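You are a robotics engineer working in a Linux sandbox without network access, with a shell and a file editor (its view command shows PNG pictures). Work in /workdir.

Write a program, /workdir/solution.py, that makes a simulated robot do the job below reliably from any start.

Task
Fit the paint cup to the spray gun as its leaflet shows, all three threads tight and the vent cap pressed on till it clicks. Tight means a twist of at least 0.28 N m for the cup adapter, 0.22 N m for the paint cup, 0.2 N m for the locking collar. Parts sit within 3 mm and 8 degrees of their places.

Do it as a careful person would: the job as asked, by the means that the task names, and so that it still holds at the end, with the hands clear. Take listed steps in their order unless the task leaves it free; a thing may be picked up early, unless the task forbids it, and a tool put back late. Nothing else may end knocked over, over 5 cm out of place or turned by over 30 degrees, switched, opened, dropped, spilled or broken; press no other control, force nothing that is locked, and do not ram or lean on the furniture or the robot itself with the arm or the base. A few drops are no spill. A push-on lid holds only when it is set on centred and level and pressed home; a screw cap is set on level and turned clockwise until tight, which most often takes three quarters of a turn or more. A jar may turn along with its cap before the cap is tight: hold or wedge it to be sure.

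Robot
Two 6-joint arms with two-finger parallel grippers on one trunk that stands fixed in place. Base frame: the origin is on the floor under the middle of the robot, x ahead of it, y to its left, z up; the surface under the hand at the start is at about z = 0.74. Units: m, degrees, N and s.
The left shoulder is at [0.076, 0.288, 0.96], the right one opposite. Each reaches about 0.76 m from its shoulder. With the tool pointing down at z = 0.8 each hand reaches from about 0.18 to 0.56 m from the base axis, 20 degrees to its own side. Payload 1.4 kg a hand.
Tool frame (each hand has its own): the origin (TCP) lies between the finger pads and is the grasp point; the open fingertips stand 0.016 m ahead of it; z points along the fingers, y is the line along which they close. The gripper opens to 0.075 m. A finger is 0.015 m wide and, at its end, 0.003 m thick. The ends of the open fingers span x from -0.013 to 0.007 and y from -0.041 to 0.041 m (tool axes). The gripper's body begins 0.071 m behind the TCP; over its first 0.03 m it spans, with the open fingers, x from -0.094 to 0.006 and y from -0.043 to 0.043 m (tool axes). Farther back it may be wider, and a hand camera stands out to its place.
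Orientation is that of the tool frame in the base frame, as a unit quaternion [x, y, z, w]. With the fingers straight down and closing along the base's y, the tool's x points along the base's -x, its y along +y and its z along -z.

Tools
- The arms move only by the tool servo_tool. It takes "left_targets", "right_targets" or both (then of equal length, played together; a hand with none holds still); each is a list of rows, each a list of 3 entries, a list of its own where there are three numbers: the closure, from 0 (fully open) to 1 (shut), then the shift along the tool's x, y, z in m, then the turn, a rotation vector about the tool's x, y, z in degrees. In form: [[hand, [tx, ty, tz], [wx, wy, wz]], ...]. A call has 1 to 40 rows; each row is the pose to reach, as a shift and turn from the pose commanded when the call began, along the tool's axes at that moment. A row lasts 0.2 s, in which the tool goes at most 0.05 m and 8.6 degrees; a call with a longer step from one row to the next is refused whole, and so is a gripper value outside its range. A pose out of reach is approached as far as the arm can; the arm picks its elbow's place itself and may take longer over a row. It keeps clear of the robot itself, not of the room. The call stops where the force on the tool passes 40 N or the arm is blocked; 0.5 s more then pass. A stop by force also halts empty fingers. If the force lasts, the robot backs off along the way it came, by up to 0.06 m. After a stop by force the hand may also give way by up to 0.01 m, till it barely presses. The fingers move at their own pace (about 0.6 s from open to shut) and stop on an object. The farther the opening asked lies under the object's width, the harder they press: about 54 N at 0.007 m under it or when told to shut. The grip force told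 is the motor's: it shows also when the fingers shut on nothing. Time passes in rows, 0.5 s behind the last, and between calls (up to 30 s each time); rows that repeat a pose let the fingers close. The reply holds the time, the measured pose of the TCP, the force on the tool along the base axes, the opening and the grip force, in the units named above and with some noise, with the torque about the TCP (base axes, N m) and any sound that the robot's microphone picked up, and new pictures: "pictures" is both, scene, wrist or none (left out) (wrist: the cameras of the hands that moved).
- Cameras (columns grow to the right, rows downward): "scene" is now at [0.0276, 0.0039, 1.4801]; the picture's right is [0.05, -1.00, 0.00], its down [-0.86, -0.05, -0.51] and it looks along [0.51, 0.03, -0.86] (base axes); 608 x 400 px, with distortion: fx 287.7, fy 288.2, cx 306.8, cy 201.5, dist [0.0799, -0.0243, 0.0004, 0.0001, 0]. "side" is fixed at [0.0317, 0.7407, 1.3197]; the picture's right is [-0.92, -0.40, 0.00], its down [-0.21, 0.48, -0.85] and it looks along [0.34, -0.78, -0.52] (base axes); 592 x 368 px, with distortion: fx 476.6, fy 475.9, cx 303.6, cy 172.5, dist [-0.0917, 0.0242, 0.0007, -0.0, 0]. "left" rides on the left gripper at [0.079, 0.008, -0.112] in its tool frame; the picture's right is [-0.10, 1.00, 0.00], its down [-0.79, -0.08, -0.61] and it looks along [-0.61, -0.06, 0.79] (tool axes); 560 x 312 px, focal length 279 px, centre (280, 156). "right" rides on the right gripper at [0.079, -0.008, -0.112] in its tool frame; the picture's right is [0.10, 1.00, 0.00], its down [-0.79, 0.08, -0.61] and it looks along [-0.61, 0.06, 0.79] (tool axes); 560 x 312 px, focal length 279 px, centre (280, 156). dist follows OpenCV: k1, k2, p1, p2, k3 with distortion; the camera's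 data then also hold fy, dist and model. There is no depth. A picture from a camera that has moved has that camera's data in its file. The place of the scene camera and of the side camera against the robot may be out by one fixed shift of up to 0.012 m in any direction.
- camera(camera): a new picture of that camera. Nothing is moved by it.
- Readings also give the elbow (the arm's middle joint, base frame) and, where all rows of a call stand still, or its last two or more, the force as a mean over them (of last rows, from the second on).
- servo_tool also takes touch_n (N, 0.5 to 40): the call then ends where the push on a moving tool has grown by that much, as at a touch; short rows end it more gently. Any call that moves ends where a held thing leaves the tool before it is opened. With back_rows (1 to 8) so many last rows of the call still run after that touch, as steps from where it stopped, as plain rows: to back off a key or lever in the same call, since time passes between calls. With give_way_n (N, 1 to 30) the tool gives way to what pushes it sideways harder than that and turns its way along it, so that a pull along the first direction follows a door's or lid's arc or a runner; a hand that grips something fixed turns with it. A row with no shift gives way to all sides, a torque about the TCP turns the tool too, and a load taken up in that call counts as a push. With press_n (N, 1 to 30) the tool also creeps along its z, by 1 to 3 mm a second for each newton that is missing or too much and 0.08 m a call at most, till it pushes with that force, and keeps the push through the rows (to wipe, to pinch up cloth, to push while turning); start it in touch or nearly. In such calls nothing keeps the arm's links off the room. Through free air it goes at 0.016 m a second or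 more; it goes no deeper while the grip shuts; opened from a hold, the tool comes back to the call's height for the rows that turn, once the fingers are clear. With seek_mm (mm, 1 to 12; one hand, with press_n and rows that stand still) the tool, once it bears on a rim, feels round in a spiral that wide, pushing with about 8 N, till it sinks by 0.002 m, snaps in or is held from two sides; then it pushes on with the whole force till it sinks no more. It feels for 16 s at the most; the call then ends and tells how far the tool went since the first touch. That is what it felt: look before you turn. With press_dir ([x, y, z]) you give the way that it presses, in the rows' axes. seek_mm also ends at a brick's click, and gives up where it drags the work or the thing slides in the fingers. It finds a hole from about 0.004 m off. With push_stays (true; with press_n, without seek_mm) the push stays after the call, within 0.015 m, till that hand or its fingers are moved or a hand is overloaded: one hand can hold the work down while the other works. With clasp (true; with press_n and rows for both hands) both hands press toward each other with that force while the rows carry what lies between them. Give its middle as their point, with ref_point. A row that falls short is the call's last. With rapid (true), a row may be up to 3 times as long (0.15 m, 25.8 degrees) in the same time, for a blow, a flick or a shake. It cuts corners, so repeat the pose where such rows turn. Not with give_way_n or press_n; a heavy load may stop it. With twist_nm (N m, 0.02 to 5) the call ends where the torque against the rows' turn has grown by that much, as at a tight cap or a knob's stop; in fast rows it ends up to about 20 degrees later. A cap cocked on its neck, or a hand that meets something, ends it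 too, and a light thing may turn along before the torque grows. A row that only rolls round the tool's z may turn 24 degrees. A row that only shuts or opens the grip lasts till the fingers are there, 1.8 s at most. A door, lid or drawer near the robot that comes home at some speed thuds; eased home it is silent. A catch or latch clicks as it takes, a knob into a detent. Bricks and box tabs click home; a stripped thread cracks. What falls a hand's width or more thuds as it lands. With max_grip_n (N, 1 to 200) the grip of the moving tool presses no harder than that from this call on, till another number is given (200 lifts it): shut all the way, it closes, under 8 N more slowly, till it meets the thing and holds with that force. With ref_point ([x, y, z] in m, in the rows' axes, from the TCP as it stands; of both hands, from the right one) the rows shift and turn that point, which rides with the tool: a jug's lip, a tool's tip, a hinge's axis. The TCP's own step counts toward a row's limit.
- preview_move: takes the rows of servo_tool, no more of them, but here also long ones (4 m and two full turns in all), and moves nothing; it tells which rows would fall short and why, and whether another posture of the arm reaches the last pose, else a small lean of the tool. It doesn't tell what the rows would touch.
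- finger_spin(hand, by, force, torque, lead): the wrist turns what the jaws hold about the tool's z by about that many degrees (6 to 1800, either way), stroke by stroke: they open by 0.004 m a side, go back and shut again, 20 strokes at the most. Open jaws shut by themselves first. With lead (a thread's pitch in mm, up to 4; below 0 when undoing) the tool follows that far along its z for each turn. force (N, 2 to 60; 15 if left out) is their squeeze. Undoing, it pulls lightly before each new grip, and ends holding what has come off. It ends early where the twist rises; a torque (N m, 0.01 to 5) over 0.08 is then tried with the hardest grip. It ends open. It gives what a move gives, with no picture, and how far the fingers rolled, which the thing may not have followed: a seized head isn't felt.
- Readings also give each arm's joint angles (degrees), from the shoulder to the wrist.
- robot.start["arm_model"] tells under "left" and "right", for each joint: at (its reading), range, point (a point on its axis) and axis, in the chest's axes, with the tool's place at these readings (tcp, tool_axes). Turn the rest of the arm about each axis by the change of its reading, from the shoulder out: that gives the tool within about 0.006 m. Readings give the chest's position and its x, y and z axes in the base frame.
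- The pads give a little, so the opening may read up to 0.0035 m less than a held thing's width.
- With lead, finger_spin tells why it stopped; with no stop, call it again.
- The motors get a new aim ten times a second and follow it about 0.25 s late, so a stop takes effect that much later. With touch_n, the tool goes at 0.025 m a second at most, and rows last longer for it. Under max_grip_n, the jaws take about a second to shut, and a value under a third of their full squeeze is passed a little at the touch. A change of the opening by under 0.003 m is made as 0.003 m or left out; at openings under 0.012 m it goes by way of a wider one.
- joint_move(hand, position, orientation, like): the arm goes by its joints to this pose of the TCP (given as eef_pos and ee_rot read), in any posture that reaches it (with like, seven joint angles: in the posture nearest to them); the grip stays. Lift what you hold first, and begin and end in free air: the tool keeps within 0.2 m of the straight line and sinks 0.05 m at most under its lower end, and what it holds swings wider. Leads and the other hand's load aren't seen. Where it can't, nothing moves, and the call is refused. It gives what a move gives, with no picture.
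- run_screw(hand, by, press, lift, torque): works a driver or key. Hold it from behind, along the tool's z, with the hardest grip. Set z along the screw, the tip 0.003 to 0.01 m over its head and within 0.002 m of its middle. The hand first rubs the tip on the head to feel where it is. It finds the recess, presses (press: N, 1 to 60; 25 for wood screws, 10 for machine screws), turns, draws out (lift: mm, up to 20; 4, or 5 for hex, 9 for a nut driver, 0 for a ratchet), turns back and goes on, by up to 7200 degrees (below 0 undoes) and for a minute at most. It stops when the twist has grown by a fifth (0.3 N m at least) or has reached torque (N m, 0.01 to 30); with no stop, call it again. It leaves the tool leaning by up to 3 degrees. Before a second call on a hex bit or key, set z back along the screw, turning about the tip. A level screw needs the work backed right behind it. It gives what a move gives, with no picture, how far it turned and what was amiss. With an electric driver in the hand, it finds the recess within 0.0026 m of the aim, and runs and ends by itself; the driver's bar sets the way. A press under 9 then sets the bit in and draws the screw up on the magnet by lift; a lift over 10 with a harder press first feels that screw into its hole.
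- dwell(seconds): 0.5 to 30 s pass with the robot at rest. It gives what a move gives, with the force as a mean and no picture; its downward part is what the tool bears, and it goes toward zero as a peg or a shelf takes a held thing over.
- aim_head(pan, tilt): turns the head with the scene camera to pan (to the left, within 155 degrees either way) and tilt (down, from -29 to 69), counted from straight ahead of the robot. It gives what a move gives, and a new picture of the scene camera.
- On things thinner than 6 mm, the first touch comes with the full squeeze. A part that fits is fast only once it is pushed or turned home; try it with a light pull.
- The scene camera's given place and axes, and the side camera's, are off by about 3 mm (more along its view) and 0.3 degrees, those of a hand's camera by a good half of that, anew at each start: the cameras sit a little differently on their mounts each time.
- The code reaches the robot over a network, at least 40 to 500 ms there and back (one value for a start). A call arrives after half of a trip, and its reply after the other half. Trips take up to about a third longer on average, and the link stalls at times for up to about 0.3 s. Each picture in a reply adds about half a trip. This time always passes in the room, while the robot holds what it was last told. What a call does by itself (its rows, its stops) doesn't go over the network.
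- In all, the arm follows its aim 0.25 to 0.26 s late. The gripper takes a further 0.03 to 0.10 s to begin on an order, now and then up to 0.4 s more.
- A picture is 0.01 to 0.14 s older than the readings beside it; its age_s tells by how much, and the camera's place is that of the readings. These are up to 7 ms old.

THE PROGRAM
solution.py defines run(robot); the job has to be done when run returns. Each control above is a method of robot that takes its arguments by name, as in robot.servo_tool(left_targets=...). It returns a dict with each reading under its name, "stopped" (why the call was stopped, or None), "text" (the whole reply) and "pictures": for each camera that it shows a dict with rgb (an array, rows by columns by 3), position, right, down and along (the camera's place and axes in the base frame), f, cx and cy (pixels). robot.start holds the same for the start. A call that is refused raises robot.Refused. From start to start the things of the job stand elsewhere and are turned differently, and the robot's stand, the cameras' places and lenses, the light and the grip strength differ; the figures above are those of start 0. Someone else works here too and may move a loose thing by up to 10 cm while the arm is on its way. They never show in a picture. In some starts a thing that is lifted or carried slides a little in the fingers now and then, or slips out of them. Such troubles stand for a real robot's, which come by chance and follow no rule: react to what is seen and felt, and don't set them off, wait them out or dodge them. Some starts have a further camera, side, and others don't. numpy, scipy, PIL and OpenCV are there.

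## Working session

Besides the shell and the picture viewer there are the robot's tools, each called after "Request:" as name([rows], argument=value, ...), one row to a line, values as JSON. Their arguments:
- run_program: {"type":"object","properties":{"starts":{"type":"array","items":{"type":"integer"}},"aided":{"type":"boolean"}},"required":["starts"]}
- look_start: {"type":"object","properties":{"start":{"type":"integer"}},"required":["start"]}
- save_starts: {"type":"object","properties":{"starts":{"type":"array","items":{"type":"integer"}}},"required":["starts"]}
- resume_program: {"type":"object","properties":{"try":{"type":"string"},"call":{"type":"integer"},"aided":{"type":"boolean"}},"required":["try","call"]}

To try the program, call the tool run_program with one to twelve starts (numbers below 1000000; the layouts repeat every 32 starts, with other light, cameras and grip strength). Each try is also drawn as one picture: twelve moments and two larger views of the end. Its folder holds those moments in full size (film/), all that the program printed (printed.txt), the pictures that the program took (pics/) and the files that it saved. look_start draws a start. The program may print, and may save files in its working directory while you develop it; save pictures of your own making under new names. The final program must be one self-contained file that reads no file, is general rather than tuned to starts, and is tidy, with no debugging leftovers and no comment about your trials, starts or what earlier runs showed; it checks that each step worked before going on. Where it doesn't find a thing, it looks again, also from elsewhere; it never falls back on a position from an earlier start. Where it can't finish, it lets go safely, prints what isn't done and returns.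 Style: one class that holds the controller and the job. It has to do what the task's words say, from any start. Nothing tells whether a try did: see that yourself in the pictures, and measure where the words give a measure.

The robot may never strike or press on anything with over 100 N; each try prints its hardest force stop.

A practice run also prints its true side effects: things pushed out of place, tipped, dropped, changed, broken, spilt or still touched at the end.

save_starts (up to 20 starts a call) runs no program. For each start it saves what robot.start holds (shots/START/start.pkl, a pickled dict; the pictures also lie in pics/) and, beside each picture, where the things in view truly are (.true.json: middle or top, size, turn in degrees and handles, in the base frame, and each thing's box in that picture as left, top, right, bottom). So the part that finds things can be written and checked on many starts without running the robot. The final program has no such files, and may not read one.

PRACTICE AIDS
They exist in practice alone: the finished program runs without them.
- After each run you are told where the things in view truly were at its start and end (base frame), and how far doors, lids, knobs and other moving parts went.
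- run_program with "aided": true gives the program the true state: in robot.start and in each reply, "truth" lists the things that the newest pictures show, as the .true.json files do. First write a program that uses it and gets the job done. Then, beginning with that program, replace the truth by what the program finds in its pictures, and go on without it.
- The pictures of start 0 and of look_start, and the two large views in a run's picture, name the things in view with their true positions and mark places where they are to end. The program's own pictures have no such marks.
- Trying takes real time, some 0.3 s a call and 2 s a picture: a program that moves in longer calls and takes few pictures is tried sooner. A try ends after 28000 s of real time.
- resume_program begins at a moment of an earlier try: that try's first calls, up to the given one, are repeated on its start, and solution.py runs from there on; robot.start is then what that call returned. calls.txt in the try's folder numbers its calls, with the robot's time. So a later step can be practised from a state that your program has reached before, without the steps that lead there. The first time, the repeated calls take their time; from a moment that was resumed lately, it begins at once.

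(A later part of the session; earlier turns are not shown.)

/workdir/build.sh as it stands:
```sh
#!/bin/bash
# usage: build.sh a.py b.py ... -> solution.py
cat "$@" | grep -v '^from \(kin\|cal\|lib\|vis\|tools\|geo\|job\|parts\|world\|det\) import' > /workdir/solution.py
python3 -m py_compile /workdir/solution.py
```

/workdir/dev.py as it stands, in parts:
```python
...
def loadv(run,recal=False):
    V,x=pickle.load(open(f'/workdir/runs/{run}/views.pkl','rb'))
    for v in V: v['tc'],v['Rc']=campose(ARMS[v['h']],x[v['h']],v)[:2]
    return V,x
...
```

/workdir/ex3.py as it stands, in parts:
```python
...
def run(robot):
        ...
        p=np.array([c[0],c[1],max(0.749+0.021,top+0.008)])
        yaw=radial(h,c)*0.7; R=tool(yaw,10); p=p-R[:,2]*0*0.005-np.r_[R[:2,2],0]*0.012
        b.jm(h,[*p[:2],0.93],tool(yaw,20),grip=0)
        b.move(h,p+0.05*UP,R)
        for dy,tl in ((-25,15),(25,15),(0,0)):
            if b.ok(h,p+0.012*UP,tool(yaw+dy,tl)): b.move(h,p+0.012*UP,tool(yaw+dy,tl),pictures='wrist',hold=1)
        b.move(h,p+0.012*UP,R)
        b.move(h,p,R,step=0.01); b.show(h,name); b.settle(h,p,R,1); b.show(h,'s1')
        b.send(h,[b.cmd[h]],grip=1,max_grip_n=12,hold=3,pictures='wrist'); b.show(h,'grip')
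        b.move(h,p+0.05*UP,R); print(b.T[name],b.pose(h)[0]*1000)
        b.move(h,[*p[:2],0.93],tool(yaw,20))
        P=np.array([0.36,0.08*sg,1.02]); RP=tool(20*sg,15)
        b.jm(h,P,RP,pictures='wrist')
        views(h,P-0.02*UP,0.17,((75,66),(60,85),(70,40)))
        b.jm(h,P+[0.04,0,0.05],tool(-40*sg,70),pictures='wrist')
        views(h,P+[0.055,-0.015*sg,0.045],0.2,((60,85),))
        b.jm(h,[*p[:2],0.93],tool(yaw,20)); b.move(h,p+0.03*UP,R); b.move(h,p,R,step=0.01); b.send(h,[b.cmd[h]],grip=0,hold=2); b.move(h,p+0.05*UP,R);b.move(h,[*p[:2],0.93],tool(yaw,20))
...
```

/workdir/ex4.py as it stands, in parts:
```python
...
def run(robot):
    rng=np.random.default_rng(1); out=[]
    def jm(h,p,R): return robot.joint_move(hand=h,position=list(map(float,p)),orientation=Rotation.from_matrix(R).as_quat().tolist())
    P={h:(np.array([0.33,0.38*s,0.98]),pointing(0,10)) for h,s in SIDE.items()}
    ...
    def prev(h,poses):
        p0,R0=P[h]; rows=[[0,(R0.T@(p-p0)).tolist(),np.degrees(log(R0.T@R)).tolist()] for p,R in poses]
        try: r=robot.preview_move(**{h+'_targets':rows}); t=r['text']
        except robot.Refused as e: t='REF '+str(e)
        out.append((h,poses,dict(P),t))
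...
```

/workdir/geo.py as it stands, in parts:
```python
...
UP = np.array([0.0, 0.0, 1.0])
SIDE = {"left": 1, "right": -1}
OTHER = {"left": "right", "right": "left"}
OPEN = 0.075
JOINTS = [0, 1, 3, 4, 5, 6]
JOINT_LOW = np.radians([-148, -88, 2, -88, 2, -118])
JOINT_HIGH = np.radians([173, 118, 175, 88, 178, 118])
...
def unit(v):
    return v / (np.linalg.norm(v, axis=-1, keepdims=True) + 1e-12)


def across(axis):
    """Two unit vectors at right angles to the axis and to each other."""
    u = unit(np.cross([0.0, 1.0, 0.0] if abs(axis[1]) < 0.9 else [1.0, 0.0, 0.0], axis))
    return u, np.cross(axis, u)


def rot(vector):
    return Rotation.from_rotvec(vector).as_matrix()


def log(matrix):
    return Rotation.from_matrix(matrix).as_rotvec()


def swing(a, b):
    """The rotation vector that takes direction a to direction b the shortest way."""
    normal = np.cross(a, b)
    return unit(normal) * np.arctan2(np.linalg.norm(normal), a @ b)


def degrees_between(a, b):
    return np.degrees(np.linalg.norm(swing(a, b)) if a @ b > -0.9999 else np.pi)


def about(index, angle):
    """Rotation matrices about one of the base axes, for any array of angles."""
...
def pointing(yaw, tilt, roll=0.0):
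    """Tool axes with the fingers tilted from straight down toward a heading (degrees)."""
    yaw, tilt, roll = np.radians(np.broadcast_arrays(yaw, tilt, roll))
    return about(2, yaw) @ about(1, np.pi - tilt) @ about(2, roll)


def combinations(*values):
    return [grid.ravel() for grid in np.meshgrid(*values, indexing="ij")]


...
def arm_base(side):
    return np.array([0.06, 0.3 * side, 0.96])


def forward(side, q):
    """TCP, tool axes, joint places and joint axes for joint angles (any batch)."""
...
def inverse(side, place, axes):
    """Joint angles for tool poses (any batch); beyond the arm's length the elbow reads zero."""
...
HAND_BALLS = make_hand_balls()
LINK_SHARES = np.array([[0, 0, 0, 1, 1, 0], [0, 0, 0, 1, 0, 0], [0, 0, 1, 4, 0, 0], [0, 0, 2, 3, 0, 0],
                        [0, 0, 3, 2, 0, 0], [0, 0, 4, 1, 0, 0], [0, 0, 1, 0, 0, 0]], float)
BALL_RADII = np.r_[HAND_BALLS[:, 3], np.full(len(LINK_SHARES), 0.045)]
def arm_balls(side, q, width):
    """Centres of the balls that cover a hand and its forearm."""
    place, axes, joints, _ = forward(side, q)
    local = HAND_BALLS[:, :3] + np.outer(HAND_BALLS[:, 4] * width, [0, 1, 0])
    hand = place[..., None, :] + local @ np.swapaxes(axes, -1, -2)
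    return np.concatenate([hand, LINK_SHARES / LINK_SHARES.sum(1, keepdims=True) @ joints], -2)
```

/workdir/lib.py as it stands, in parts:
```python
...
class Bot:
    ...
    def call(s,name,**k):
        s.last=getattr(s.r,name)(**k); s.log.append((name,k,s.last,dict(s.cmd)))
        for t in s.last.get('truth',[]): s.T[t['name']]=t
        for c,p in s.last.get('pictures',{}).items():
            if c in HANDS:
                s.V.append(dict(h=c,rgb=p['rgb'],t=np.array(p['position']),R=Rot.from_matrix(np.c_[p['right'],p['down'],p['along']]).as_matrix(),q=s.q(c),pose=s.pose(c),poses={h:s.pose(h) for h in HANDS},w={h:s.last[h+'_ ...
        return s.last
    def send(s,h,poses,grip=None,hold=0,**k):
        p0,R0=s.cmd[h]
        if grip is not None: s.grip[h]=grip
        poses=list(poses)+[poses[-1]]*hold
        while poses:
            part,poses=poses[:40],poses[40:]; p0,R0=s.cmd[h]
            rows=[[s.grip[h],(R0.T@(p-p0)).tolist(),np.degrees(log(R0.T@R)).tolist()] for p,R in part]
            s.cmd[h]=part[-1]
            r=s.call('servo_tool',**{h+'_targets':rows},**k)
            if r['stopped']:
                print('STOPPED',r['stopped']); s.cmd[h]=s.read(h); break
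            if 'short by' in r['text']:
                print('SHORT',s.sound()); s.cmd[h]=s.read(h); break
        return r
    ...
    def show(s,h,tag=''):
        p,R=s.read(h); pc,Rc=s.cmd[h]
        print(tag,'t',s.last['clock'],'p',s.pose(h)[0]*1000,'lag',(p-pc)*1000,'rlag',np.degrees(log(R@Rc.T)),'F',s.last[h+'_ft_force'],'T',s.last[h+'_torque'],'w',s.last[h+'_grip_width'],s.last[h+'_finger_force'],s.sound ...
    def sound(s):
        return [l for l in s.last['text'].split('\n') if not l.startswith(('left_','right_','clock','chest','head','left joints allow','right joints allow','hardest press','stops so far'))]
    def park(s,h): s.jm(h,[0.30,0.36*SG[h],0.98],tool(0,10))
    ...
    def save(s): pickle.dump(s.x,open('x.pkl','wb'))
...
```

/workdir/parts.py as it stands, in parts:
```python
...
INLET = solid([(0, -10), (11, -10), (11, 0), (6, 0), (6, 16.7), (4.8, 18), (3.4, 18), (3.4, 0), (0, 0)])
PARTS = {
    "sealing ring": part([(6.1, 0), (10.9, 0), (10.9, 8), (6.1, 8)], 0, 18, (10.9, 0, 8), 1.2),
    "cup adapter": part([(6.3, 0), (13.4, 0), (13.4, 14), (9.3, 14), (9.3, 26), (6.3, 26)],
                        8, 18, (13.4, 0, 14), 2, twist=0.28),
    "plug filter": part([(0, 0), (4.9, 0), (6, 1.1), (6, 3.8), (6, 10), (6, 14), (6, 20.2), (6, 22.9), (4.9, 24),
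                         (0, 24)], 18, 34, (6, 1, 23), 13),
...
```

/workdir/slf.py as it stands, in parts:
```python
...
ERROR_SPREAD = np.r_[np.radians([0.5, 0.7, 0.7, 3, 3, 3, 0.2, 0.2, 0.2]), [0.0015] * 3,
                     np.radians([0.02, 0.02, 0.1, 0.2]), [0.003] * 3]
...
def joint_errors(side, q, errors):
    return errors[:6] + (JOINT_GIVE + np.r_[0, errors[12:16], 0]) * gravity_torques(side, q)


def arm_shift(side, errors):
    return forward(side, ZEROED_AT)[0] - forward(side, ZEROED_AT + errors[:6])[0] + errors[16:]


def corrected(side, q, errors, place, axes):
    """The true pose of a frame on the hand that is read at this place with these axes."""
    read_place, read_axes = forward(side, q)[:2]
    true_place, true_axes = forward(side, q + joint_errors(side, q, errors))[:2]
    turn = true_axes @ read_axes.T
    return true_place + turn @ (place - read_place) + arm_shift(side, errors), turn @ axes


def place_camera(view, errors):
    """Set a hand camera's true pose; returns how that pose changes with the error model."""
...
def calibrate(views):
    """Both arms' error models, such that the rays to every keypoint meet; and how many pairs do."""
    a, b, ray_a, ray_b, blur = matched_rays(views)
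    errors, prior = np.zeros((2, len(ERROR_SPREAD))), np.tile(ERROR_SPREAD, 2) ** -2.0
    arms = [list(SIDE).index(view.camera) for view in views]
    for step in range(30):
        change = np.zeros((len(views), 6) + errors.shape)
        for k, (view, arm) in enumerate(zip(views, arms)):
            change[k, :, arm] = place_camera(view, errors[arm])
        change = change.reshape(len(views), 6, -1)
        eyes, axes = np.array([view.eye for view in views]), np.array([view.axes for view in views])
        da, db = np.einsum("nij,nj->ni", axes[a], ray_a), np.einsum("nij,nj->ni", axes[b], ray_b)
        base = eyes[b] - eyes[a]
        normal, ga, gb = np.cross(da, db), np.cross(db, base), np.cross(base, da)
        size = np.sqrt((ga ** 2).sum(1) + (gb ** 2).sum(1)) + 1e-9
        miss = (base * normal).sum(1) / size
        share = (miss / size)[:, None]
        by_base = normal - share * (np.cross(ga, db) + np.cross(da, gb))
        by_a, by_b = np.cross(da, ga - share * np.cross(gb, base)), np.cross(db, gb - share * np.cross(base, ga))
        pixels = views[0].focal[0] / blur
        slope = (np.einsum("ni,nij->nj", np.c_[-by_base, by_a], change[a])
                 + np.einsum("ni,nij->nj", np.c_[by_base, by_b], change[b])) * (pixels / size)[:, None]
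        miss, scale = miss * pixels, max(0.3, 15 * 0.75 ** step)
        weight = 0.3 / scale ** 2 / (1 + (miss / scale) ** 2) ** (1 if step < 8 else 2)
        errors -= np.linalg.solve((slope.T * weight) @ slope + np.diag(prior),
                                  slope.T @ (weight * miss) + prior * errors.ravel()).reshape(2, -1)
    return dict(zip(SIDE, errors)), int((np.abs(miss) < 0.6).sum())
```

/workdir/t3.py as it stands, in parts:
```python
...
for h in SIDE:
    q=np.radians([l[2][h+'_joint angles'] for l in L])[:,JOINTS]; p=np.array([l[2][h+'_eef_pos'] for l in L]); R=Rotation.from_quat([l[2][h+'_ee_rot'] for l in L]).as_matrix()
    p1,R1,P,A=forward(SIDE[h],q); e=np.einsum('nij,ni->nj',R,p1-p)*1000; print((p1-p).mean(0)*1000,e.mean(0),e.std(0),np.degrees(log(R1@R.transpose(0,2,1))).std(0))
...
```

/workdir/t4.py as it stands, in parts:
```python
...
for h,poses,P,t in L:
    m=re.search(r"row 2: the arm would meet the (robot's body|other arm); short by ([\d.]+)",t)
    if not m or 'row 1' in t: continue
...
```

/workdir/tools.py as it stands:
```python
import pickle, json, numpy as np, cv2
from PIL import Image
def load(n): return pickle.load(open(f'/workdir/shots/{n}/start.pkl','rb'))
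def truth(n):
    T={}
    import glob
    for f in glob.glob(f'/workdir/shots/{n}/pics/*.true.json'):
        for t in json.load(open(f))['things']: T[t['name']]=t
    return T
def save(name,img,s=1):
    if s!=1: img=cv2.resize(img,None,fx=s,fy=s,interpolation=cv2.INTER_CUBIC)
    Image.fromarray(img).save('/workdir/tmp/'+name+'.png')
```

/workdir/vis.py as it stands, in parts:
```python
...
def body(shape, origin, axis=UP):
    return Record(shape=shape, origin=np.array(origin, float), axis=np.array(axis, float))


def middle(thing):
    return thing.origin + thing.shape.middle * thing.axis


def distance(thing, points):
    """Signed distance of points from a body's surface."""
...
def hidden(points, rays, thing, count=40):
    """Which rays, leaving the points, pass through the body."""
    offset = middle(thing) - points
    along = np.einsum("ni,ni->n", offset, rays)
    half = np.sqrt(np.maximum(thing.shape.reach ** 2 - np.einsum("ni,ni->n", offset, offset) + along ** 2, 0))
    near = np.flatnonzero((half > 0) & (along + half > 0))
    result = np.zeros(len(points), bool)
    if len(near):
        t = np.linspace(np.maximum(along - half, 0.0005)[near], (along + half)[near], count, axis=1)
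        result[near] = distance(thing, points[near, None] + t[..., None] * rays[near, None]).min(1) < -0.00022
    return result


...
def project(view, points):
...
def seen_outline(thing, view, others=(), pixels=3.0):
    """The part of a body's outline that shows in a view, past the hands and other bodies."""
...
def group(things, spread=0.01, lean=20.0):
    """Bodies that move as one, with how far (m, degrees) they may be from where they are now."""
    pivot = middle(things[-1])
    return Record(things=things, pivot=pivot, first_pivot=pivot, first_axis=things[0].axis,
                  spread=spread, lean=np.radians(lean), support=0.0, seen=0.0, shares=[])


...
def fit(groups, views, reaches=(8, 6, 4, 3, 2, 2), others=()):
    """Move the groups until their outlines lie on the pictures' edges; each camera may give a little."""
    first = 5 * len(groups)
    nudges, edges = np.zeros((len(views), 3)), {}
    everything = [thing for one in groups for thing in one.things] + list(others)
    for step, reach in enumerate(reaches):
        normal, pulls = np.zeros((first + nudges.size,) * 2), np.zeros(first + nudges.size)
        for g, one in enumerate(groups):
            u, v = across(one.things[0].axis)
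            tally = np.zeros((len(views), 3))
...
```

```bash
cd /workdir; cat > job.py <<'E'
from parts import *
from slf import *

# ---------------------------------------------------------------- the room
CAMERA_PLACE = np.array([0.079, 0.0, -0.112])
PINCH = np.array([-0.001, 0.0, 0.010])
INLET_OVER_BOARD, BOARD_THICKNESS = 0.112, 0.009
SURVEY = [(0.30, 0.38, 0.90, -10, 0, 0), (0.40, 0.33, 0.92, -60, 15, 15), (0.40, 0.22, 0.96, 5, 25, -15),
          (0.40, 0.10, 0.97, -45, 25, -10), (0.33, 0.0, 0.97, 20, 20, 0), (0.24, 0.08, 0.95, -10, 0, 20),
          (0.24, 0.2, 0.89, -50, 5, -15), (0.29, 0.25, 0.87, 15, -5, 10)]


def box(low, high, origin=np.zeros(3), axes=np.eye(3)):
    low, high = np.array(low), np.array(high)
    return Record(centre=origin + axes @ (low + high) / 2, half=(high - low) / 2, axes=axes)


def box_distance(block, points):
    beyond = np.abs((points - block.centre) @ block.axes) - block.half
    return np.linalg.norm(np.maximum(beyond, 0), axis=-1) + np.minimum(beyond.max(-1), 0)


def segment_distance(a, b, points):
    share = np.clip(((points - a) * (b - a)).sum(-1) / ((b - a) ** 2).sum(-1), 0, 1)
    return np.linalg.norm(points - a - share[..., None] * (b - a), axis=-1)


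def surface_points(shape):
    """Points round a part's outer corners, in its own axes."""
    angles = np.linspace(0, 2 * np.pi, 10, endpoint=False)
    return np.array([(r * np.cos(a), r * np.sin(a), z) for r, z in shape.corners[shape.normals[:, 0] > -0.5]
                     if r > 0 for a in angles])


def carried(thing, place, axes):
    """A body given in tool axes, in the base frame."""
    return body(thing.shape, place + axes @ thing.origin, axes @ thing.axis)


def in_tool(thing, place, axes):
    return body(thing.shape, (thing.origin - place) @ axes, thing.axis @ axes)


def grips(kit, pitch):
    """Ways to pinch a part with the fingers at this angle to its axis: level, length of contact, lowest level."""
    up = pointing(0, pitch)[2]
    dip = max((PINCH - corner) @ up for corner in ([0.006, 0, 0.016], [-0.007, 0, 0.016], [0.007, 0, 0]))
    band, found = np.arange(kit.band[1], kit.band[2] + 1e-6, 0.0005), []
    for level in np.arange(kit.lowest + dip - 0.036, kit.band[2] + 0.008, 0.0015):
        x, _, z = (PINCH + (band - level)[:, None] * up).T
        contact = 0.0005 * ((x > -0.008) & (x < 0.006) & (z > -0.012) & (z < 0.0155)).sum()
        if contact >= 0.004:
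            found.append((level, contact, level - dip))
    return found


def poses_round(thing, turns, pitch, level):
    """Tool poses that pinch a body at a level, from these bearings round its axis."""
    axes = np.column_stack([*across(thing.axis), thing.axis]) @ pointing(turns, pitch)
    return thing.origin + np.multiply.outer(level, thing.axis) - axes @ PINCH, axes


class SprayGunJob:
    """Drives both arms through the leaflet's steps, checking each one in the hand cameras."""

    def __init__(self, robot):
        self.robot, self.reply = robot, robot.start
        self.errors = {hand: np.zeros(len(ERROR_SPREAD)) for hand in SIDE}
        self.aim = {hand: self.read_pose(hand) for hand in SIDE}
        self.closure = dict.fromkeys(SIDE, 0.0)
        self.held = dict.fromkeys(SIDE)
        self.loose, self.stack, self.blocks = {}, [], []
        self.table = 0.74
        self.random = np.random.default_rng(0)

    # ------------------------------------------------------------ readings and pictures

    def call(self, control, **arguments):
        self.reply = getattr(self.robot, control)(**arguments)
        return self.reply

    def read_pose(self, hand):
        return np.array(self.reply[hand + "_eef_pos"]), Rotation.from_quat(self.reply[hand + "_ee_rot"]).as_matrix()

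    def read_joints(self, hand):
        return np.radians(self.reply[hand + "_joint angles"])[JOINTS]

    def width(self, hand):
        return self.reply[hand + "_grip_width"]

    def pose(self, hand):
        return corrected(SIDE[hand], self.read_joints(hand), self.errors[hand], *self.read_pose(hand))

    def joints(self, hand):
        return self.solve(hand, *self.pose(hand))

    def in_hand(self, hand):
        return carried(self.held[hand], *self.pose(hand))

    def look(self, camera):
        picture = self.call("camera", camera=camera)["pictures"][camera]
        axes = Rotation.from_matrix(np.c_[picture["right"], picture["down"], picture["along"]]).as_matrix()
        view = Record(camera=camera, rgb=picture["rgb"], eye=np.array(picture["position"]), axes=axes,
                      image=cv2.GaussianBlur(picture["rgb"].astype(np.float32), (0, 0), 0.6),
                      focal=np.array([picture["f"], picture.get("fy", picture["f"])]), dist=picture.get("dist"),
                      centre=np.array([picture["cx"], picture["cy"]]) - 0.5, slack=0.004,
                      hands=[(*self.pose(hand), self.width(hand)) for hand in SIDE])
        if camera in SIDE:
            view.read_eye, view.read_axes, view.q, view.slack = view.eye, axes, self.read_joints(camera), 0.0007
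            place_camera(view, self.errors[camera])
        return view

    # ------------------------------------------------------------ where the arms can be

    def solve(self, hand, place, axes):
        return inverse(SIDE[hand], place - arm_shift(SIDE[hand], self.errors[hand]), axes)

    def slack(self, hand, q):
        """How far (degrees) the joints are from their ends, from a stretched elbow and from a wrist's flip."""
        read = q - self.errors[hand][:6]
        ends = np.degrees(np.minimum(read - JOINT_LOW, JOINT_HIGH - read)) - [0, 0, 0, 1.5, 20, 0]
        return np.minimum(ends.min(-1), np.degrees(q[..., 2]) - 24)

    def obstacles(self, skip=()):
        return [thing for thing in [*self.loose.values(), *self.stack] if all(thing is not one for one in skip)]

    def room_distance(self, points, skip=()):
        """Distance of points from the table and everything on it."""
        shape, points = points.shape[:-1], points.reshape(-1, 3)
        nearest = points[:, 2] - self.table
        for block in self.blocks:
            nearest = np.minimum(nearest, box_distance(block, points))
        for thing in self.obstacles(skip):
            offset = points - middle(thing)
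            near = np.einsum("ni,ni->n", offset, offset) < (thing.shape.reach + 0.08) ** 2
            nearest[near] = np.minimum(nearest[near], distance(thing, points[near]))
        return nearest.reshape(shape)

    def balls(self, hand, q, width):
        return arm_balls(SIDE[hand], q, width) + arm_shift(SIDE[hand], self.errors[hand])

    def body_clearance(self, hand, q, width, other=True):
        """Room left between an arm and the robot's trunk, its own upper arm and the other arm."""
        balls, joints = arm_balls(SIDE[hand], q - self.errors[hand][:6], width), forward(SIDE[hand], q)[2]
        trunk = np.linalg.norm(np.maximum(balls[..., ::2] - [0.16, 0.89], 0), axis=-1)
        shoulder, elbow = joints[..., None, 1, :], joints[..., None, 2, :]
        own = np.minimum(segment_distance(arm_base(SIDE[hand]) - 0.1 * UP, arm_base(SIDE[hand]), balls) - 0.065,
                         segment_distance(shoulder, elbow, balls) - 0.05)
        own[..., len(HAND_BALLS):] = 1
        nearest = (np.minimum(trunk, own) - BALL_RADII).min(-1)
        if other:
            far = arm_balls(SIDE[OTHER[hand]], self.read_joints(OTHER[hand]), self.width(OTHER[hand]))
            some = np.r_[0:len(HAND_BALLS) - 8:4, len(HAND_BALLS) - 8:len(BALL_RADII)]
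            gaps = np.linalg.norm(balls[..., some, None, :] - far[some], axis=-1) - BALL_RADII[some]
            nearest = np.minimum(nearest, (gaps.min(-1) - BALL_RADII[some]).min(-1) - 0.025)
        return nearest

    def clearance(self, hand, q, width, skip=(), load=None, other=True):
        """Room left round an arm, and round what it carries, at these joint angles (any batch)."""
        nearest = (self.room_distance(self.balls(hand, q, width), skip) - BALL_RADII).min(-1)
        if load is not None:
            place, axes = forward(SIDE[hand], q)[:2]
            local = load.origin + surface_points(load.shape) @ np.array([*across(load.axis), load.axis])
            points = (place + arm_shift(SIDE[hand], self.errors[hand]))[..., None, :] + local @ np.swapaxes(axes, -1, -2)
            nearest = np.minimum(nearest, self.room_distance(points, skip).min(-1))
        return np.minimum(nearest, self.body_clearance(hand, q, width, other) + 0.01)

    # ------------------------------------------------------------ moving

    def to_read(self, hand, q):
        """The pose that the readings show when the joints truly stand at q."""
        read = q - joint_errors(SIDE[hand], q, self.errors[hand])
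        return forward(SIDE[hand], q - joint_errors(SIDE[hand], read, self.errors[hand]))[:2]

    def play(self, hand, poses, **options):
        """Send poses, as the readings tell them, as rows; returns why the call stopped, or None."""
        for start in range(0, len(poses), 40):
            batch, (place, axes) = poses[start:start + 40], self.aim[hand]
            rows = [[self.closure[hand], ((p - place) @ axes).tolist(), np.degrees(log(axes.T @ a)).tolist()]
                    for p, a in batch]
            reply = self.call("servo_tool", **{hand + "_targets": rows}, **options)
            stopped = reply["stopped"] or ("out of reach" if "short by" in reply["text"] else None)
            self.aim[hand] = self.read_pose(hand) if stopped or "press_n" in options else batch[-1]
            if stopped:
                return stopped
        return None

    def slide(self, hand, shift, turn=np.zeros(3), pivot=None, step=0.02, rest=0, **options):
        """Move the tool from its present aim by a shift and a turn about a pivot, in the true base frame."""
        place, axes = self.pose(hand)
        pivot = place if pivot is None else pivot
        sweep = np.linalg.norm(shift) + np.linalg.norm(np.cross(turn, place - pivot))
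        count = int(max(1, np.ceil(sweep / step), np.ceil(np.degrees(np.linalg.norm(turn)) / 8)))
        turns = rot(np.outer(np.arange(count + 1) / count, turn))
        places = pivot + np.outer(np.arange(count + 1) / count, shift) + turns @ (place - pivot)
        (p0, a0), *reads = [self.to_read(hand, q) for q in self.solve(hand, places, turns @ axes)]
        aim_place, aim_axes = self.aim[hand]
        poses = [(aim_place + p - p0, a @ a0.T @ aim_axes) for p, a in reads]
        return self.play(hand, poses + poses[-1:] * rest, **options)

    def slide_to(self, hand, place, axes, **options):
        here, now = self.pose(hand)
        return self.slide(hand, place - here, log(axes @ now.T), **options)

    def settle(self, hand, place, axes, within=0.001):
        for _ in range(3):
            here, now = self.pose(hand)
            if np.linalg.norm(place - here) < within and np.linalg.norm(log(axes @ now.T)) < 0.02:
                return
            self.slide_to(hand, place, axes, rest=1)

    def route(self, hand, goal, width):
        """The shortest smooth joint path found that keeps clear of everything, or None."""
        start, t = self.joints(hand), np.linspace(0, 1, 21)[:, None]
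        ends = self.clearance(hand, np.array([start, goal]), width, load=self.held[hand])
        line, lift = start + t * (goal - start), np.radians([0, -25, 0, 0, 0, 0])
        for spread in (0, 0.3, 0.6, 1.0, 1.0, 1.5, 1.5, 2.0, 2.0):
            bends = spread * (lift * self.random.random((40 if spread else 1, 2, 1, 1)) + self.random.normal(
                0, np.radians([20, 15, 25, 20, 12, 12]), (40 if spread else 1, 2, 1, 6)))
            paths = line + 3 * t * (1 - t) * ((1 - t) * bends[:, 0] + t * bends[:, 1])
            paths = paths[self.slack(hand, paths).min(1) > min(2, self.slack(hand, start) - 0.1)]
            lengths = np.linalg.norm(np.diff(paths, axis=1) * [3, 3, 2, 1, 1, 0.7], axis=2).sum(1)
            for path in paths[np.argsort(lengths)]:
                gone = np.r_[0, np.linalg.norm(np.diff(forward(SIDE[hand], path)[0], axis=0), axis=1).cumsum()]
                needed = np.minimum(0.02, np.minimum(ends[0] + 0.15 * gone, ends[1] + 0.15 * (gone[-1] - gone)) - 0.002)
                if (self.clearance(hand, path, width, load=self.held[hand]) > needed).all():
                    return path
        return None

    def travel(self, hand, place, axes):
        """Go to a pose through free air."""
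        width = OPEN * (1 - self.closure[hand]) if self.held[hand] is None else self.width(hand)
        path = self.route(hand, self.solve(hand, place, axes), width)
        if path is None:
            raise RuntimeError(f"the {hand} arm found no clear way")
        places, frames = forward(SIDE[hand], path)[:2]
        rows = np.maximum(np.linalg.norm(np.diff(places, axis=0), axis=1) / 0.04,
                          np.linalg.norm(log(frames[1:] @ np.swapaxes(frames[:-1], 1, 2)), axis=1) / 0.125)
        done = np.r_[0, rows.cumsum()]
        marks = np.r_[np.linspace(0, max(done[-1] - 0.5, 0), int(done[-1]) + 2)[:-1] + min(0.3, done[-1]), 
                      max(done[-1] - 0.3, 0), done[-1]]
        poses = [self.to_read(hand, np.array([np.interp(mark, done, joint) for joint in path.T]))
                 for mark in np.sort(marks)]
        stopped = self.play(hand, self.lead_in(hand, poses[0]) + poses)
        if stopped:
            raise RuntimeError(f"the {hand} arm was stopped on its way: {stopped}")

    def lead_in(self, hand, pose):
        """Rows from the present aim toward a pose, where that is more than one row away."""
        place, axes = self.aim[hand]
        shift, turn = pose[0] - place, log(pose[1] @ axes.T)
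        count = int(max(np.linalg.norm(shift) / 0.04, np.linalg.norm(turn) / 0.125)) + 1
        return [(place + shift * i / count, rot(turn * i / count) @ axes) for i in range(1, count)]

    def set_opening(self, hand, width, force=None):
        self.closure[hand] = float(np.clip(1 - width / OPEN, 0, 1))
        self.play(hand, [self.aim[hand]], **({"max_grip_n": force} if force else {}))

    def park(self, hand):
        if self.held[hand] is None:
            self.closure[hand] = 0.0
        self.travel(hand, np.array([0.29, 0.33 * SIDE[hand], 0.98]), pointing(0, 10))

    def calibrate(self):
        """Look at the table from all round with each hand and work out what the readings are out by."""
        views = []
        for hand in SIDE:
            self.park(hand)
        for hand, side in SIDE.items():
            for x, y, z, yaw, tilt, roll in SURVEY:
                self.travel(hand, np.array([x, y * side, z]), pointing(yaw * side, tilt, roll * side))
                self.play(hand, [self.aim[hand]])
                views.append(self.look(hand))
            self.park(hand)
        self.errors, agreeing = calibrate(views)
        if agreeing < 300:
            raise RuntimeError("the hand cameras could not be calibrated")
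        return views

    def set_gun(self, inlet, heading):
        """Put the gun, its stand and the board into the room, from the inlet's place."""
        axes, foot = about(2, heading), inlet.origin - INLET_OVER_BOARD * UP
        self.stack, self.table = [inlet], foot[2] - BOARD_THICKNESS
        self.board = box((-0.15, -0.353, -0.05), (0.11, 0.347, 0), foot, axes)
        self.blocks = [self.board, box((-0.019, -0.088, 0), (0.019, 0.046, 0.106), foot, axes),
                       box((-0.042, -0.1, 0), (0.042, 0.055, 0.008), foot, axes)]

    # ------------------------------------------------------------ planning views and grips

    def go_and_look(self, hand, target, span, elevation, avoid=(), skip=()):
        """Take a picture of a point from about this far and this high (degrees), away from other bearings."""
        yaw, tilt, away, sideways, ahead = combinations(np.arange(-120, 121, 12), np.arange(0, 81, 10),
                                                        span * np.array([1, 1.25, 1.6]), [-0.4, 0, 0.4], [0.35, 0.5])
        axes = pointing(yaw, tilt)
        rays = np.einsum("nij,nj->ni", axes, unit(np.c_[-ahead, sideways, np.ones(len(yaw))]))
        eyes = target - away[:, None] * rays
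        places = eyes - axes @ CAMERA_PLACE
        q = self.solve(hand, places, axes)
        cost = (np.abs(np.degrees(np.arcsin(-rays[:, 2])) - elevation) / 20 + 2 * away / span + np.abs(sideways)
                + 0.25 * np.linalg.norm(q - self.joints(hand), axis=1) - ahead)
        for bearing in avoid:
            cost += 3 * np.abs(rays @ bearing) ** 2
        order = [i for i in np.argsort(cost) if self.slack(hand, q[i]) > 4]
        self.closure[hand] = 0.0
        for start in range(0, len(order), 40):
            batch = np.array(order[start:start + 40])
            sight = target - np.linspace(0.04, away[batch], 16, axis=1)[..., None] * rays[batch, None]
            far = self.balls(OTHER[hand], self.joints(OTHER[hand]), self.width(OTHER[hand]))
            behind = np.linalg.norm(sight[:, 1:, None] - far, axis=-1) - BALL_RADII
            good = ((self.clearance(hand, q[batch], OPEN) > 0.02) & (behind.min((1, 2)) > 0.012)
                    & (self.room_distance(sight, skip).min(1) > 0.008))
            for i in batch[good][:3]:
                if self.route(hand, q[i], OPEN) is not None:
                    self.travel(hand, places[i], axes[i])
                    self.play(hand, [self.aim[hand]])
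                    return self.look(hand)
        raise RuntimeError(f"the {hand} hand found nowhere to look from")

    def seat(self, name, rise=0.0):
        """Where a part belongs on the gun, or so far over that."""
        inlet = self.stack[0]
        return body(PARTS[name].shape, inlet.origin + (PARTS[name].seat + rise) * inlet.axis, inlet.axis)

    def free_turns(self, hand, goals, pitch, level, width, skip=()):
        """Bearings from which a grip can hold a part at all of these places, with the joints' slack there."""
        turns = np.arange(0, 360, 5.0)
        q = np.array([self.solve(hand, *poses_round(goal, turns, pitch, level)) for goal in goals])
        slack = self.slack(hand, q).min(0)
        good = slack > 3
        if good.any():
            good[good] = self.clearance(hand, q[:, good], width, skip, other=False).min(0) > 0.0005
        return turns[good], slack[good]

    def pick_options(self, name, pitches):
        """Every clear way to grip a loose part where it lies."""
        thing, kit, options = self.loose[name], PARTS[name], []
        ways = [(pitch, *way) for pitch in pitches for way in grips(kit, pitch)]
        turn, way = combinations(np.arange(0, 360, 10.0), np.arange(len(ways)))
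        pitch, level, contact, lowest = np.array(ways)[way].T
        places, axes = poses_round(thing, turn, pitch, level)
        opening = min(OPEN, 2 * kit.band[0] + 0.02)
        lean = np.degrees(np.arcsin(np.abs(axes[:, 2, 1])))
        for hand in SIDE:
            q = self.solve(hand, places, axes)
            slack = np.minimum(self.slack(hand, q), self.slack(hand, self.solve(hand, places + 0.03 * UP, axes)))
            index = np.flatnonzero((slack > 3) & (axes[:, 2, 2] < -0.3) & (lean < 45))
            if not len(index):
                continue
            balls = self.balls(hand, q[index], opening)
            gaps = self.room_distance(balls, [thing]) - BALL_RADII
            tips = np.r_[HAND_BALLS[:, 2] > 0, np.zeros(len(LINK_SHARES), bool)]
            tip_gap, hand_gap = gaps[:, tips].min(1), gaps[:, ~tips].min(1)
            clear = (tip_gap > 0.0005) & (hand_gap > 0.004) & ((distance(thing, balls) - BALL_RADII).min(1) > 0.003)
            clear[clear] = self.body_clearance(hand, q[index[clear]], opening, other=False) > 0.003
            merit = (np.minimum(contact[index], 0.014) / 0.005 + np.minimum(hand_gap, 0.015) / 0.008
                     + np.minimum(tip_gap, 0.002) / 0.003 + np.minimum(slack[index], 15) / 15 - lean[index] / 30)
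            options += [Record(hand=hand, place=places[i], axes=axes[i], pitch=pitch[i], level=level[i],
                               lowest=lowest[i], opening=opening, merit=score)
                        for i, score in zip(index[clear], merit[clear])]
        return sorted(options, key=lambda option: -option.merit)

    def plan_fitting(self, name):
        """The best grip with which a part can be both picked up and set on the gun, or None."""
        kit, known, best = PARTS[name], {}, None
        goals = [self.seat(name), self.seat(name, kit.entry - kit.seat + 0.025)]
        for option in self.pick_options(name, [*range(0, 61, 5), 70, 80, 90]):
            if option.lowest < kit.lowest - 1e-6 or (best and option.merit + 2 < best.total):
                continue
            key = option.hand, option.pitch, option.level
            if key not in known:
                known[key] = self.free_turns(option.hand, goals, option.pitch, option.level,
                                             2 * kit.band[0] + 0.008, [self.loose[name]])
            option.turns, option.slacks = known[key]
            if len(option.turns):
                option.total = (option.merit + min(option.slacks.max(), 15) / 15 - option.pitch / 60
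                                + min(len(option.turns), 20) / 20)
                best = option if best is None or option.total > best.total else best
        return best
E
cat > devj.py <<'E'
from job import *
from tools import *
np.set_printoptions(precision=1,suppress=True,linewidth=200)
def truth_body(name,t,axis=UP):
    sh=PARTS[name].shape; return body(sh,np.array(t['centre'])-sh.middle*np.array(axis),axis)
def leaflet_block(t):
    x,y,z=t['centre']; ax=about(2,np.radians(t['yaw']+90)); foot=np.array([x,y,0.74])-ax@[0.0965,0,0]
    return box((0,-0.21,0),(0.05,0.21,0.3),foot,ax@about(1,np.radians(27)))
class Fake:
    def __init__(s,n): s.start=load(n)
def offline(n):
    j=SprayGunJob(Fake(n)); T=truth(n); g=np.array(T['spray gun']['centre'])
    j.set_gun(body(INLET,[g[0],g[1]+0.021,0.861]),0); j.blocks.append(leaflet_block(T['spray gun leaflet']))
    return j,T
E
cat > t5.py <<'E'
from devj import *
import time
for n in range(32):
    j,T=offline(n); s=f"{n:2d} {T['spray gun']['centre'][:2]} "; t0=time.time()
    j.loose={k:truth_body(k,T[k]) for k in PARTS if k in T}
    for k in PARTS:
        if k not in T: s+=' ?    '
        elif T[k]['tilt']>3: s+=' T%-3d '%T[k]['tilt']
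        else:
            o=j.plan_fitting(k); s+=' NONE ' if o is None else ' %s%d/%d'%(o.hand[0],o.pitch,len(o.turns))
        j.loose.pop(k,0); j.stack.append(j.seat(k))
    print(s,round(time.time()-t0))
E
OMP_NUM_THREADS=1 python3 t5.py
```

```text
 0 [0.447, -0.064]  T33   l20/21 r15/28 l30/23 l50/25 l50/26 r50/28 r25/21 T31   5
 1 [0.347, 0.086]  l0/49 l0/49 l0/49 l0/49 l15/28 NONE  l50/30 l35/31 l45/29 5Traceback (most recent call last):
  File "/workdir/t5.py", line 4, in <module>
    j,T=offline(n); s=f"{n:2d} {T['spray gun']['centre'][:2]} "; t0=time.time()
        ~~~~~~~^^^
  File "/workdir/devj.py", line 13, in offline
    j.set_gun(body(INLET,[g[0],g[1]+0.021,0.861]),0); j.blocks.append(leaflet_block(T['spray gun leaflet']))
                                                                                    ~^^^^^^^^^^^^^^^^^^^^^
KeyError: 'spray gun leaflet'
```

```bash
cd /workdir; cat >> job.py <<'E'

    # ------------------------------------------------------------ picking up

    def back_off(self, hand, place, axes, width, gap=0.035, skip=()):
        """The shift, up or back along the fingers, that takes a hand most clearly away from a pose."""
        shifts = gap * unit(np.array([UP, UP - axes[:, 2], -axes[:, 2]]))
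        q = self.solve(hand, place + np.linspace(0.2, 1, 5)[:, None, None] * shifts, np.broadcast_to(axes, (5, 3, 3, 3)))
        room = self.clearance(hand, q, width, skip)
        merit = np.minimum(room.min(0), 0.004) + 0.1 * np.minimum(room[-1], 0.02) - (self.slack(hand, q).min(0) < 1)
        return shifts[np.argmax(merit - [0, 1e-5, 2e-5])]

    def pick(self, name, grip):
        """Pinch a loose part and lift it; False if it is no longer where it was, or was missed."""
        hand, thing, kit = grip.hand, self.loose[name], PARTS[name]
        shift = self.back_off(hand, grip.place, grip.axes, grip.opening, 0.03)
        self.closure[hand] = 1 - grip.opening / OPEN
        self.travel(hand, grip.place + shift, grip.axes)
        self.play(hand, [self.aim[hand]] * 2)
        planned = middle(thing)
        seen = group([thing], 0.004, 3)
        fit([seen], [self.look(hand)], others=self.obstacles([thing]))
        self.note("before", name, seen)
        place = grip.place + middle(thing) - planned
        self.slide_to(hand, place + 0.15 * shift, grip.axes, step=0.012, rest=1)
        self.slide_to(hand, place, grip.axes, rest=1)
        self.settle(hand, place, grip.axes)
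        self.set_opening(hand, 0, force=GRIP_FORCE)
        held = in_tool(self.loose.pop(name), *self.pose(hand))
        held.origin[1], held.axis = 0, unit(held.axis * [1, 0, 1])
        self.held[hand] = held
        self.slide(hand, 0.03 * UP, step=0.012)
        return abs(self.width(hand) - 2 * kit.band[0] + 0.001) < 0.004

    # ------------------------------------------------------------ fitting

    def holding_pose(self, hand, goal, bearing):
        """The tool pose that brings the held part to a goal, with the hand on the side that these tool axes have."""
        held = self.held[hand]
        axes = rot(swing(bearing @ held.axis, goal.axis)) @ bearing
        return goal.origin - axes @ held.origin, axes

    def watch(self, hand, reaches=(8, 6, 4, 3, 2, 2)):
        """Measure the gun with what is on it, and the held part, in both hand cameras at once."""
        views = [self.look(hand), self.look(OTHER[hand])]
        thing = self.in_hand(hand)
        groups = [group(self.stack, 0.002, 1.0), group([thing], 0.003, 6)]
        fit(groups, views, reaches)
        self.held[hand] = in_tool(thing, *self.pose(hand))
        return groups, views

    def line_up(self, name, hand, rise):
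        """Bring the held part over its seat until both cameras agree that it is centred and level."""
        for _ in range(5):
            groups, views = self.watch(hand)
            thing, goal = self.in_hand(hand), self.seat(name, rise)
            off = goal.origin - thing.origin
            self.note("line", name, groups, views, off, degrees_between(thing.axis, goal.axis))
            if np.linalg.norm(np.cross(off, goal.axis)) < 0.0005 and degrees_between(thing.axis, goal.axis) < 2:
                return True
            self.slide(hand, off, swing(thing.axis, goal.axis), thing.origin, rest=4)
        return False

    def bring(self, name, grip):
        """Carry the held part to just over the gun, with the other hand watching."""
        hand, kit = grip.hand, PARTS[name]
        top = max(self.stack, key=lambda thing: thing.origin[2] + thing.shape.high)
        over = (top.origin - self.stack[0].origin) @ top.axis + top.shape.high - kit.seat
        good = grip.turns[grip.slacks >= min(grip.slacks.max() - 2, 15)]
        bearings = poses_round(self.seat(name), good, grip.pitch, grip.level)[1]
        bearing = bearings[np.argmax(bearings[:, :, 1] @ pointing(-45 * SIDE[hand], 0)[:, 1])]
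        self.travel(hand, *self.holding_pose(hand, self.seat(name, over + 0.018), bearing))
        target = self.seat(name, kit.entry - kit.seat).origin
        self.go_and_look(OTHER[hand], target, 0.2, 15, [unit(self.pose(hand)[1][:, 2] * [1, 1, 0])], self.stack)
        self.note("line", name, *self.watch(hand, (12, 10, 8, 6, 4, 3, 2, 2)), np.zeros(3), 0)
        self.slide_to(hand, *self.holding_pose(hand, self.seat(name, over + 0.004), bearing), step=0.008, rest=3)
        return self.line_up(name, hand, over + 0.004)
E
sed -i 's/^INLET_OVER_BOARD, BOARD_THICKNESS = 0.112, 0.009/&\nGRIP_FORCE = 25/' job.py
cat > devj.py <<'E'
from job import *
import pickle, os, json, copy, time
from PIL import Image
np.set_printoptions(precision=1,suppress=True,linewidth=200)
def truth_body(name,t,axis=UP):
    sh=PARTS[name].shape; return body(sh,np.array(t['centre'])-sh.middle*np.array(axis),axis)
def leaflet_block(t):
    x,y,z=t['centre']; ax=about(2,np.radians(t['yaw']+90)); foot=np.array([x,y,0.74])-ax@[0.0965,0,0]
    return box((0,-0.21,0),(0.05,0.21,0.3),foot,ax@about(1,np.radians(27)))
def draw(view,things,nudge=0,size=240,others=(),half=None,at=None):
    t=things[0]; at=middle(t) if at is None else at; c=project(view,at+nudge); half=(half or t.shape.reach*1.15)*view.focal[0]/max(0.05,(at-view.eye)@view.axes[:,2])*(1+0.25*np.linalg.norm((c-view.centre)/view.focal)); s=size/2/half
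    M=np.array([[-s,0,size/2+s*c[0]],[0,-s,size/2+s*c[1]]]) if view.camera in SIDE else np.array([[s,0,size/2-s*c[0]],[0,s,size/2-s*c[1]]])
    im=cv2.warpAffine(view.rgb,M,(size,size),flags=cv2.INTER_CUBIC); im=(255*(im/255.)**0.7).astype(np.uint8)
    for t in things:
        e=seen_outline(t,view,[o for o in list(things)+list(others) if o is not t]); uv=(project(view,t.origin+e.points+nudge))@M[:,:2].T+M[:,2]
        for p,r in zip(uv,e.rim): cv2.circle(im,(int(round(p[0]*8)),int(round(p[1]*8))),5,(255,0,255) if r else (0,255,255),-1,8,3)
    return im
def sheet(ims,n=6,name='/workdir/tmp/m.png'):
    ims=list(ims)
    if not ims: return
    while len(ims)%n: ims.append(ims[0]*0)
    Image.fromarray(np.vstack([np.hstack(ims[i:i+n]) for i in range(0,len(ims),n)])).save(name)
SHAPES={'inlet':INLET,**{k:v.shape for k,v in PARTS.items()}}
class P(pickle.Pickler):
    def persistent_id(s,o):
        if isinstance(o,Record):
            for k,v in SHAPES.items():
                if o is v: return k
class U(pickle.Unpickler):
    def persistent_load(s,k): return SHAPES[k]
def dump(o,f):
    with open(f,'wb') as g: P(g).dump(o)
def undump(f):
    with open(f,'rb') as g: return U(g).load()
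def revive(v):
    v.image=cv2.GaussianBlur(v.rgb.astype(np.float32),(0,0),0.6); return v
NOISE=('left_','right_','clock','chest','head','left joints allow','right joints allow','hardest press','stops so far')
class Dev(SprayGunJob):
    def __init__(s,robot):
        super().__init__(robot); s.T={}; s.n=0; s.ims=[]; s.views=[]; s.calls=[]; s.f=open('log.txt','w'); s.truth(); s.tag=''
    def truth(s):
        for t in s.reply.get('truth',[]): s.T[t['name']]=t
    def say(s,*a): print(f"[{s.n} {s.reply['clock']:.0f}]",*a,file=s.f,flush=True)
    def call(s,c,**k):
        r=super().call(c,**k); s.n+=1; s.truth(); s.calls.append((c,k,{a:b for a,b in r.items() if a!='pictures'}))
        t=[l for l in r['text'].split('\n') if l.strip() and not l.startswith(NOISE)]
        if c!='camera' and t: s.say('   >',' | '.join(t)[:400])
        return r
    def look(s,c):
        v=super().look(c); w=copy.copy(v); del w.image; w.T=dict(s.T); w.n=s.n; w.tag=s.tag; w.state=copy.deepcopy([(k,t.origin,t.axis) for k,t in s.loose.items()]); s.views.append(w); return v
    def pic(s,im,text):
        cv2.putText(im,text,(2,12),0,0.42,(255,255,0)); s.ims.append(im)
    def note(s,what,name,*a):
        if what=='before':
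            g=a[0]; s.say(what,name,'sup %.2f n %d'%(g.support,g.seen),'moved',(g.pivot-g.first_pivot)*1000,'vs truth',(g.pivot-s.T[name]['centre'])*1000 if name in s.T else '')
        elif what=='line':
            gs,vs,off,ang=a; s.say(what,name,'sup %.2f %.2f n %d %d'%(gs[0].support,gs[1].support,gs[0].seen,gs[1].seen),'stack moved',(gs[0].pivot-gs[0].first_pivot)*1000,'ax',np.degrees(s.stack[0].axis[:2]),'part moved',(gs[1].pivot-gs[1].first_pivot)*1000,'off',off*1000,'ang %.1f'%ang)
            for v in vs: s.pic(draw(v,gs[1].things+s.stack,at=gs[1].things[0].origin,half=max(0.03,gs[1].things[0].shape.reach*1.5)),f'{s.n} {name}')
        else: s.say(what,name,*a)
    def show(s,h,tag=''):
        p,R=s.read_pose(h); r=s.reply; x=''
        if s.held[h] is not None and getattr(s,'name',None): x=(s.in_hand(h).origin-s.seat(s.name).origin)*1000
        s.say(tag,'part',x,'tcp',s.pose(h)[0]*1000,'lag',(p-s.aim[h][0])*1000,'F',r[h+'_ft_force'],'T',r[h+'_torque'],'w',r[h+'_grip_width'],r[h+'_finger_force'])
    def tr(s,name):
        t,g=s.T[name],s.T['spray gun']; s.say('   truth',name,'foot',(np.array(t['centre'])-[g['centre'][0],g['centre'][1],0.861+PARTS[name].shape.middle])*1000,'yaw',t['yaw'],'tilt',t['tilt'],'gun',g['centre'],g['yaw'],g['tilt'])
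    def checkpoint(s,**extra):
        dump(({k:v for k,v in vars(s).items() if k not in('robot','reply','ims','views','calls','f')},extra),f'cp{s.n}.pkl'); s.say('CHECKPOINT',s.n,list(extra))
    def restore(s,f):
        d,extra=undump(f); vars(s).update(d); return extra
    def close(s):
        dump(s.views,'views.pkl'); pickle.dump(s.calls,open('calls.pkl','wb'))
        for i in range(0,len(s.ims),32): sheet(s.ims[i:i+32],8,f'sheet{i//32}.png')
    def setup(s):
        g=np.array(s.T['spray gun']['centre']); s.set_gun(body(INLET,[g[0],g[1]+0.021,0.861]),0); s.blocks.append(leaflet_block(s.T['spray gun leaflet']))
        vs=s.calibrate(); bl=s.blocks[-1]; best=None
        for k in PARTS: s.loose[k]=truth_body(k,s.T[k])
        def multi(make,vs,lean):
            best=None
            for i in range(10):
                t=make(); t.origin+=(i>0)*s.random.normal(0,0.003,3); gr=group([t],0.01,lean)
                near=sorted([v for v in vs if len(seen_outline(t,v).points)>0.7*seen_outline(t,v).whole],key=lambda v:np.linalg.norm(v.eye-t.origin))[:4]
                fit([gr],near)
                if best is None or gr.support>best.support: best=gr
            return best
        v=s.go_and_look('left',s.stack[0].origin,0.17,25,skip=s.stack); s.park('left')
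        w=s.go_and_look('right',s.stack[0].origin,0.17,25,skip=s.stack); s.park('right')
        b=multi(lambda:body(INLET,[g[0],g[1]+0.021,0.861]),vs+[v,w],0.5); s.say('inlet',b.support,(b.things[0].origin-g)*1000); s.set_gun(b.things[0],0); s.blocks.append(bl)
        for x in (v,w): s.pic(draw(x,b.things),'inlet')
        for k in PARTS:
            b=multi(lambda:truth_body(k,s.T[k]),vs,1); s.say(k,'%.2f'%b.support,(b.pivot-s.T[k]['centre'])*1000); s.loose[k]=b.things[0]
E
cat > ex5.py <<'E'
from devj import *
def run(robot):
    j=Dev(robot)
    try:
        j.setup(); j.checkpoint()
        for name in list(PARTS)[:2]:
            j.name=name; kit=PARTS[name]
            g=j.plan_fitting(name); h=g.hand; j.say(name,h,g.pitch,g.lowest,g.turns)
            j.park(OTHER[h]); ok=j.pick(name,g); j.show(h,f'picked {ok}')
            j.bring(name,g); j.tr(name); j.checkpoint(g=g,name=name)
            for i in range(9):
                st=j.slide(h,-0.003*j.stack[0].axis,step=0.0015,rest=1); j.show(h,f'down {st}')
                if j.reply[h+'_ft_force'][2]>10: break
            j.note('line',name,*j.watch(h),np.zeros(3),0); j.tr(name); j.checkpoint(g=g,name=name)
            if kit.twist: break
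            j.set_opening(h,2*kit.band[0]+0.012); j.held[h]=None; j.stack.append(j.seat(name)); j.slide(h,0.04*UP); j.look(h); j.tr(name)
    finally: j.close()
E
./build.sh geo.py slf.py vis.py parts.py job.py devj.py ex5.py; sed -i 's/\\|det\\)/\\|det\\|slf\\|devj\\)/' build.sh; ./build.sh geo.py slf.py vis.py parts.py job.py devj.py ex5.py; grep -n '^from\|^import' solution.py
```

```text
1:from types import SimpleNamespace as Record
3:import cv2
4:import numpy as np
5:from scipy.spatial.transform import Rotation
988:import pickle, os, json, copy, time
989:from PIL import Image
```

Request:
run_program(starts=[4], aided=true)

```text
start 4: the program crashed; ended at 8 s after 5 calls; force stops 0; side effects: none; picture: runs/010_start4/film.png
truly, at the start (base frame, m): sealing ring middle [0.463, 0.169, 0.753], turned -56.0 degrees; plug filter middle [0.289, 0.086, 0.761], turned 178.0 degrees; cup liner middle [0.337, 0.351, 0.771], turned 131.0 degrees; paint strainer middle [0.499, -0.193, 0.757], turned -7.0 degrees; cup lid middle [0.33, -0.093, 0.763], turned 57.0 degrees; cup adapter middle [0.395, 0.147, 0.762], turned 95.0 degrees; paint cup middle [0.251, 0.025, 0.78], turned -136.0 degrees; locking collar middle [0.496, -0.101, 0.767], turned -81.0 degrees; vent cap middle [0.46, -0.274, 0.756], turned 125.0 degrees; spray gun middle [0.397, 0.036, 0.817], turned -90.0 degrees; gun parts board middle [0.377, 0.053, 0.791], turned -90.0 degrees; spray gun leaflet middle [0.661, 0.047, 0.873], turned -91.0 degrees
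truly, at the end (base frame, m): sealing ring middle [0.463, 0.169, 0.753], turned -56.0 degrees; plug filter middle [0.289, 0.086, 0.761], turned 178.0 degrees; cup liner middle [0.337, 0.351, 0.771], turned 131.0 degrees; paint strainer middle [0.499, -0.193, 0.757], turned -7.0 degrees; cup lid middle [0.33, -0.093, 0.763], turned 57.0 degrees; cup adapter middle [0.395, 0.147, 0.762], turned 95.0 degrees; paint cup middle [0.251, 0.025, 0.78], turned -136.0 degrees; locking collar middle [0.496, -0.101, 0.767], turned -81.0 degrees; vent cap middle [0.46, -0.274, 0.756], turned 125.0 degrees; gun parts board middle [0.377, 0.053, 0.791], turned -90.0 degrees; spray gun middle [0.397, 0.036, 0.817], turned -90.0 degrees
Traceback (most recent call last):
  File "solution.py", line 1080, in run
    j.setup(); j.checkpoint()
    ~~~~~~~^^
  File "solution.py", line 1061, in setup
    vs=s.calibrate(); bl=s.blocks[-1]; best=None
  File "solution.py", line 806, in calibrate
    views.append(self.look(hand))
                 ~~~~~~~~~^^^^^^
  File "solution.py", line 1036, in look
    v=super().look(c); w=copy.copy(v); del w.image; w.T=dict(s.T); w.n=s.n; w.tag=s.tag; w.state=copy.deepcopy([(k,t.origin,t.axis) for k,t in s.loose.items()]); s.views.append(w); return v
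  File "solution.py", line 640, in look
    hands=[(*self.pose(hand), self.width(hand)) for hand in SIDE])
             ~~~~~~~~~^^^^^^
  File "solution.py", line 625, in pose
    return corrected(SIDE[hand], self.read_joints(hand), self.errors[hand], *self.read_pose(hand))
                                 ~~~~~~~~~~~~~~~~^^^^^^
  File "solution.py", line 619, in read_joints
    return np.radians(self.reply[hand + "_joint angles"])[JOINTS]
                      ~~~~~~~~~~^^^^^^^^^^^^^^^^^^^^^^^^
KeyError: 'left_joint angles'
```

```bash
cd /workdir; cat $(ls -d runs/* | tail -1)/log.txt
```

```text
(no output)
```

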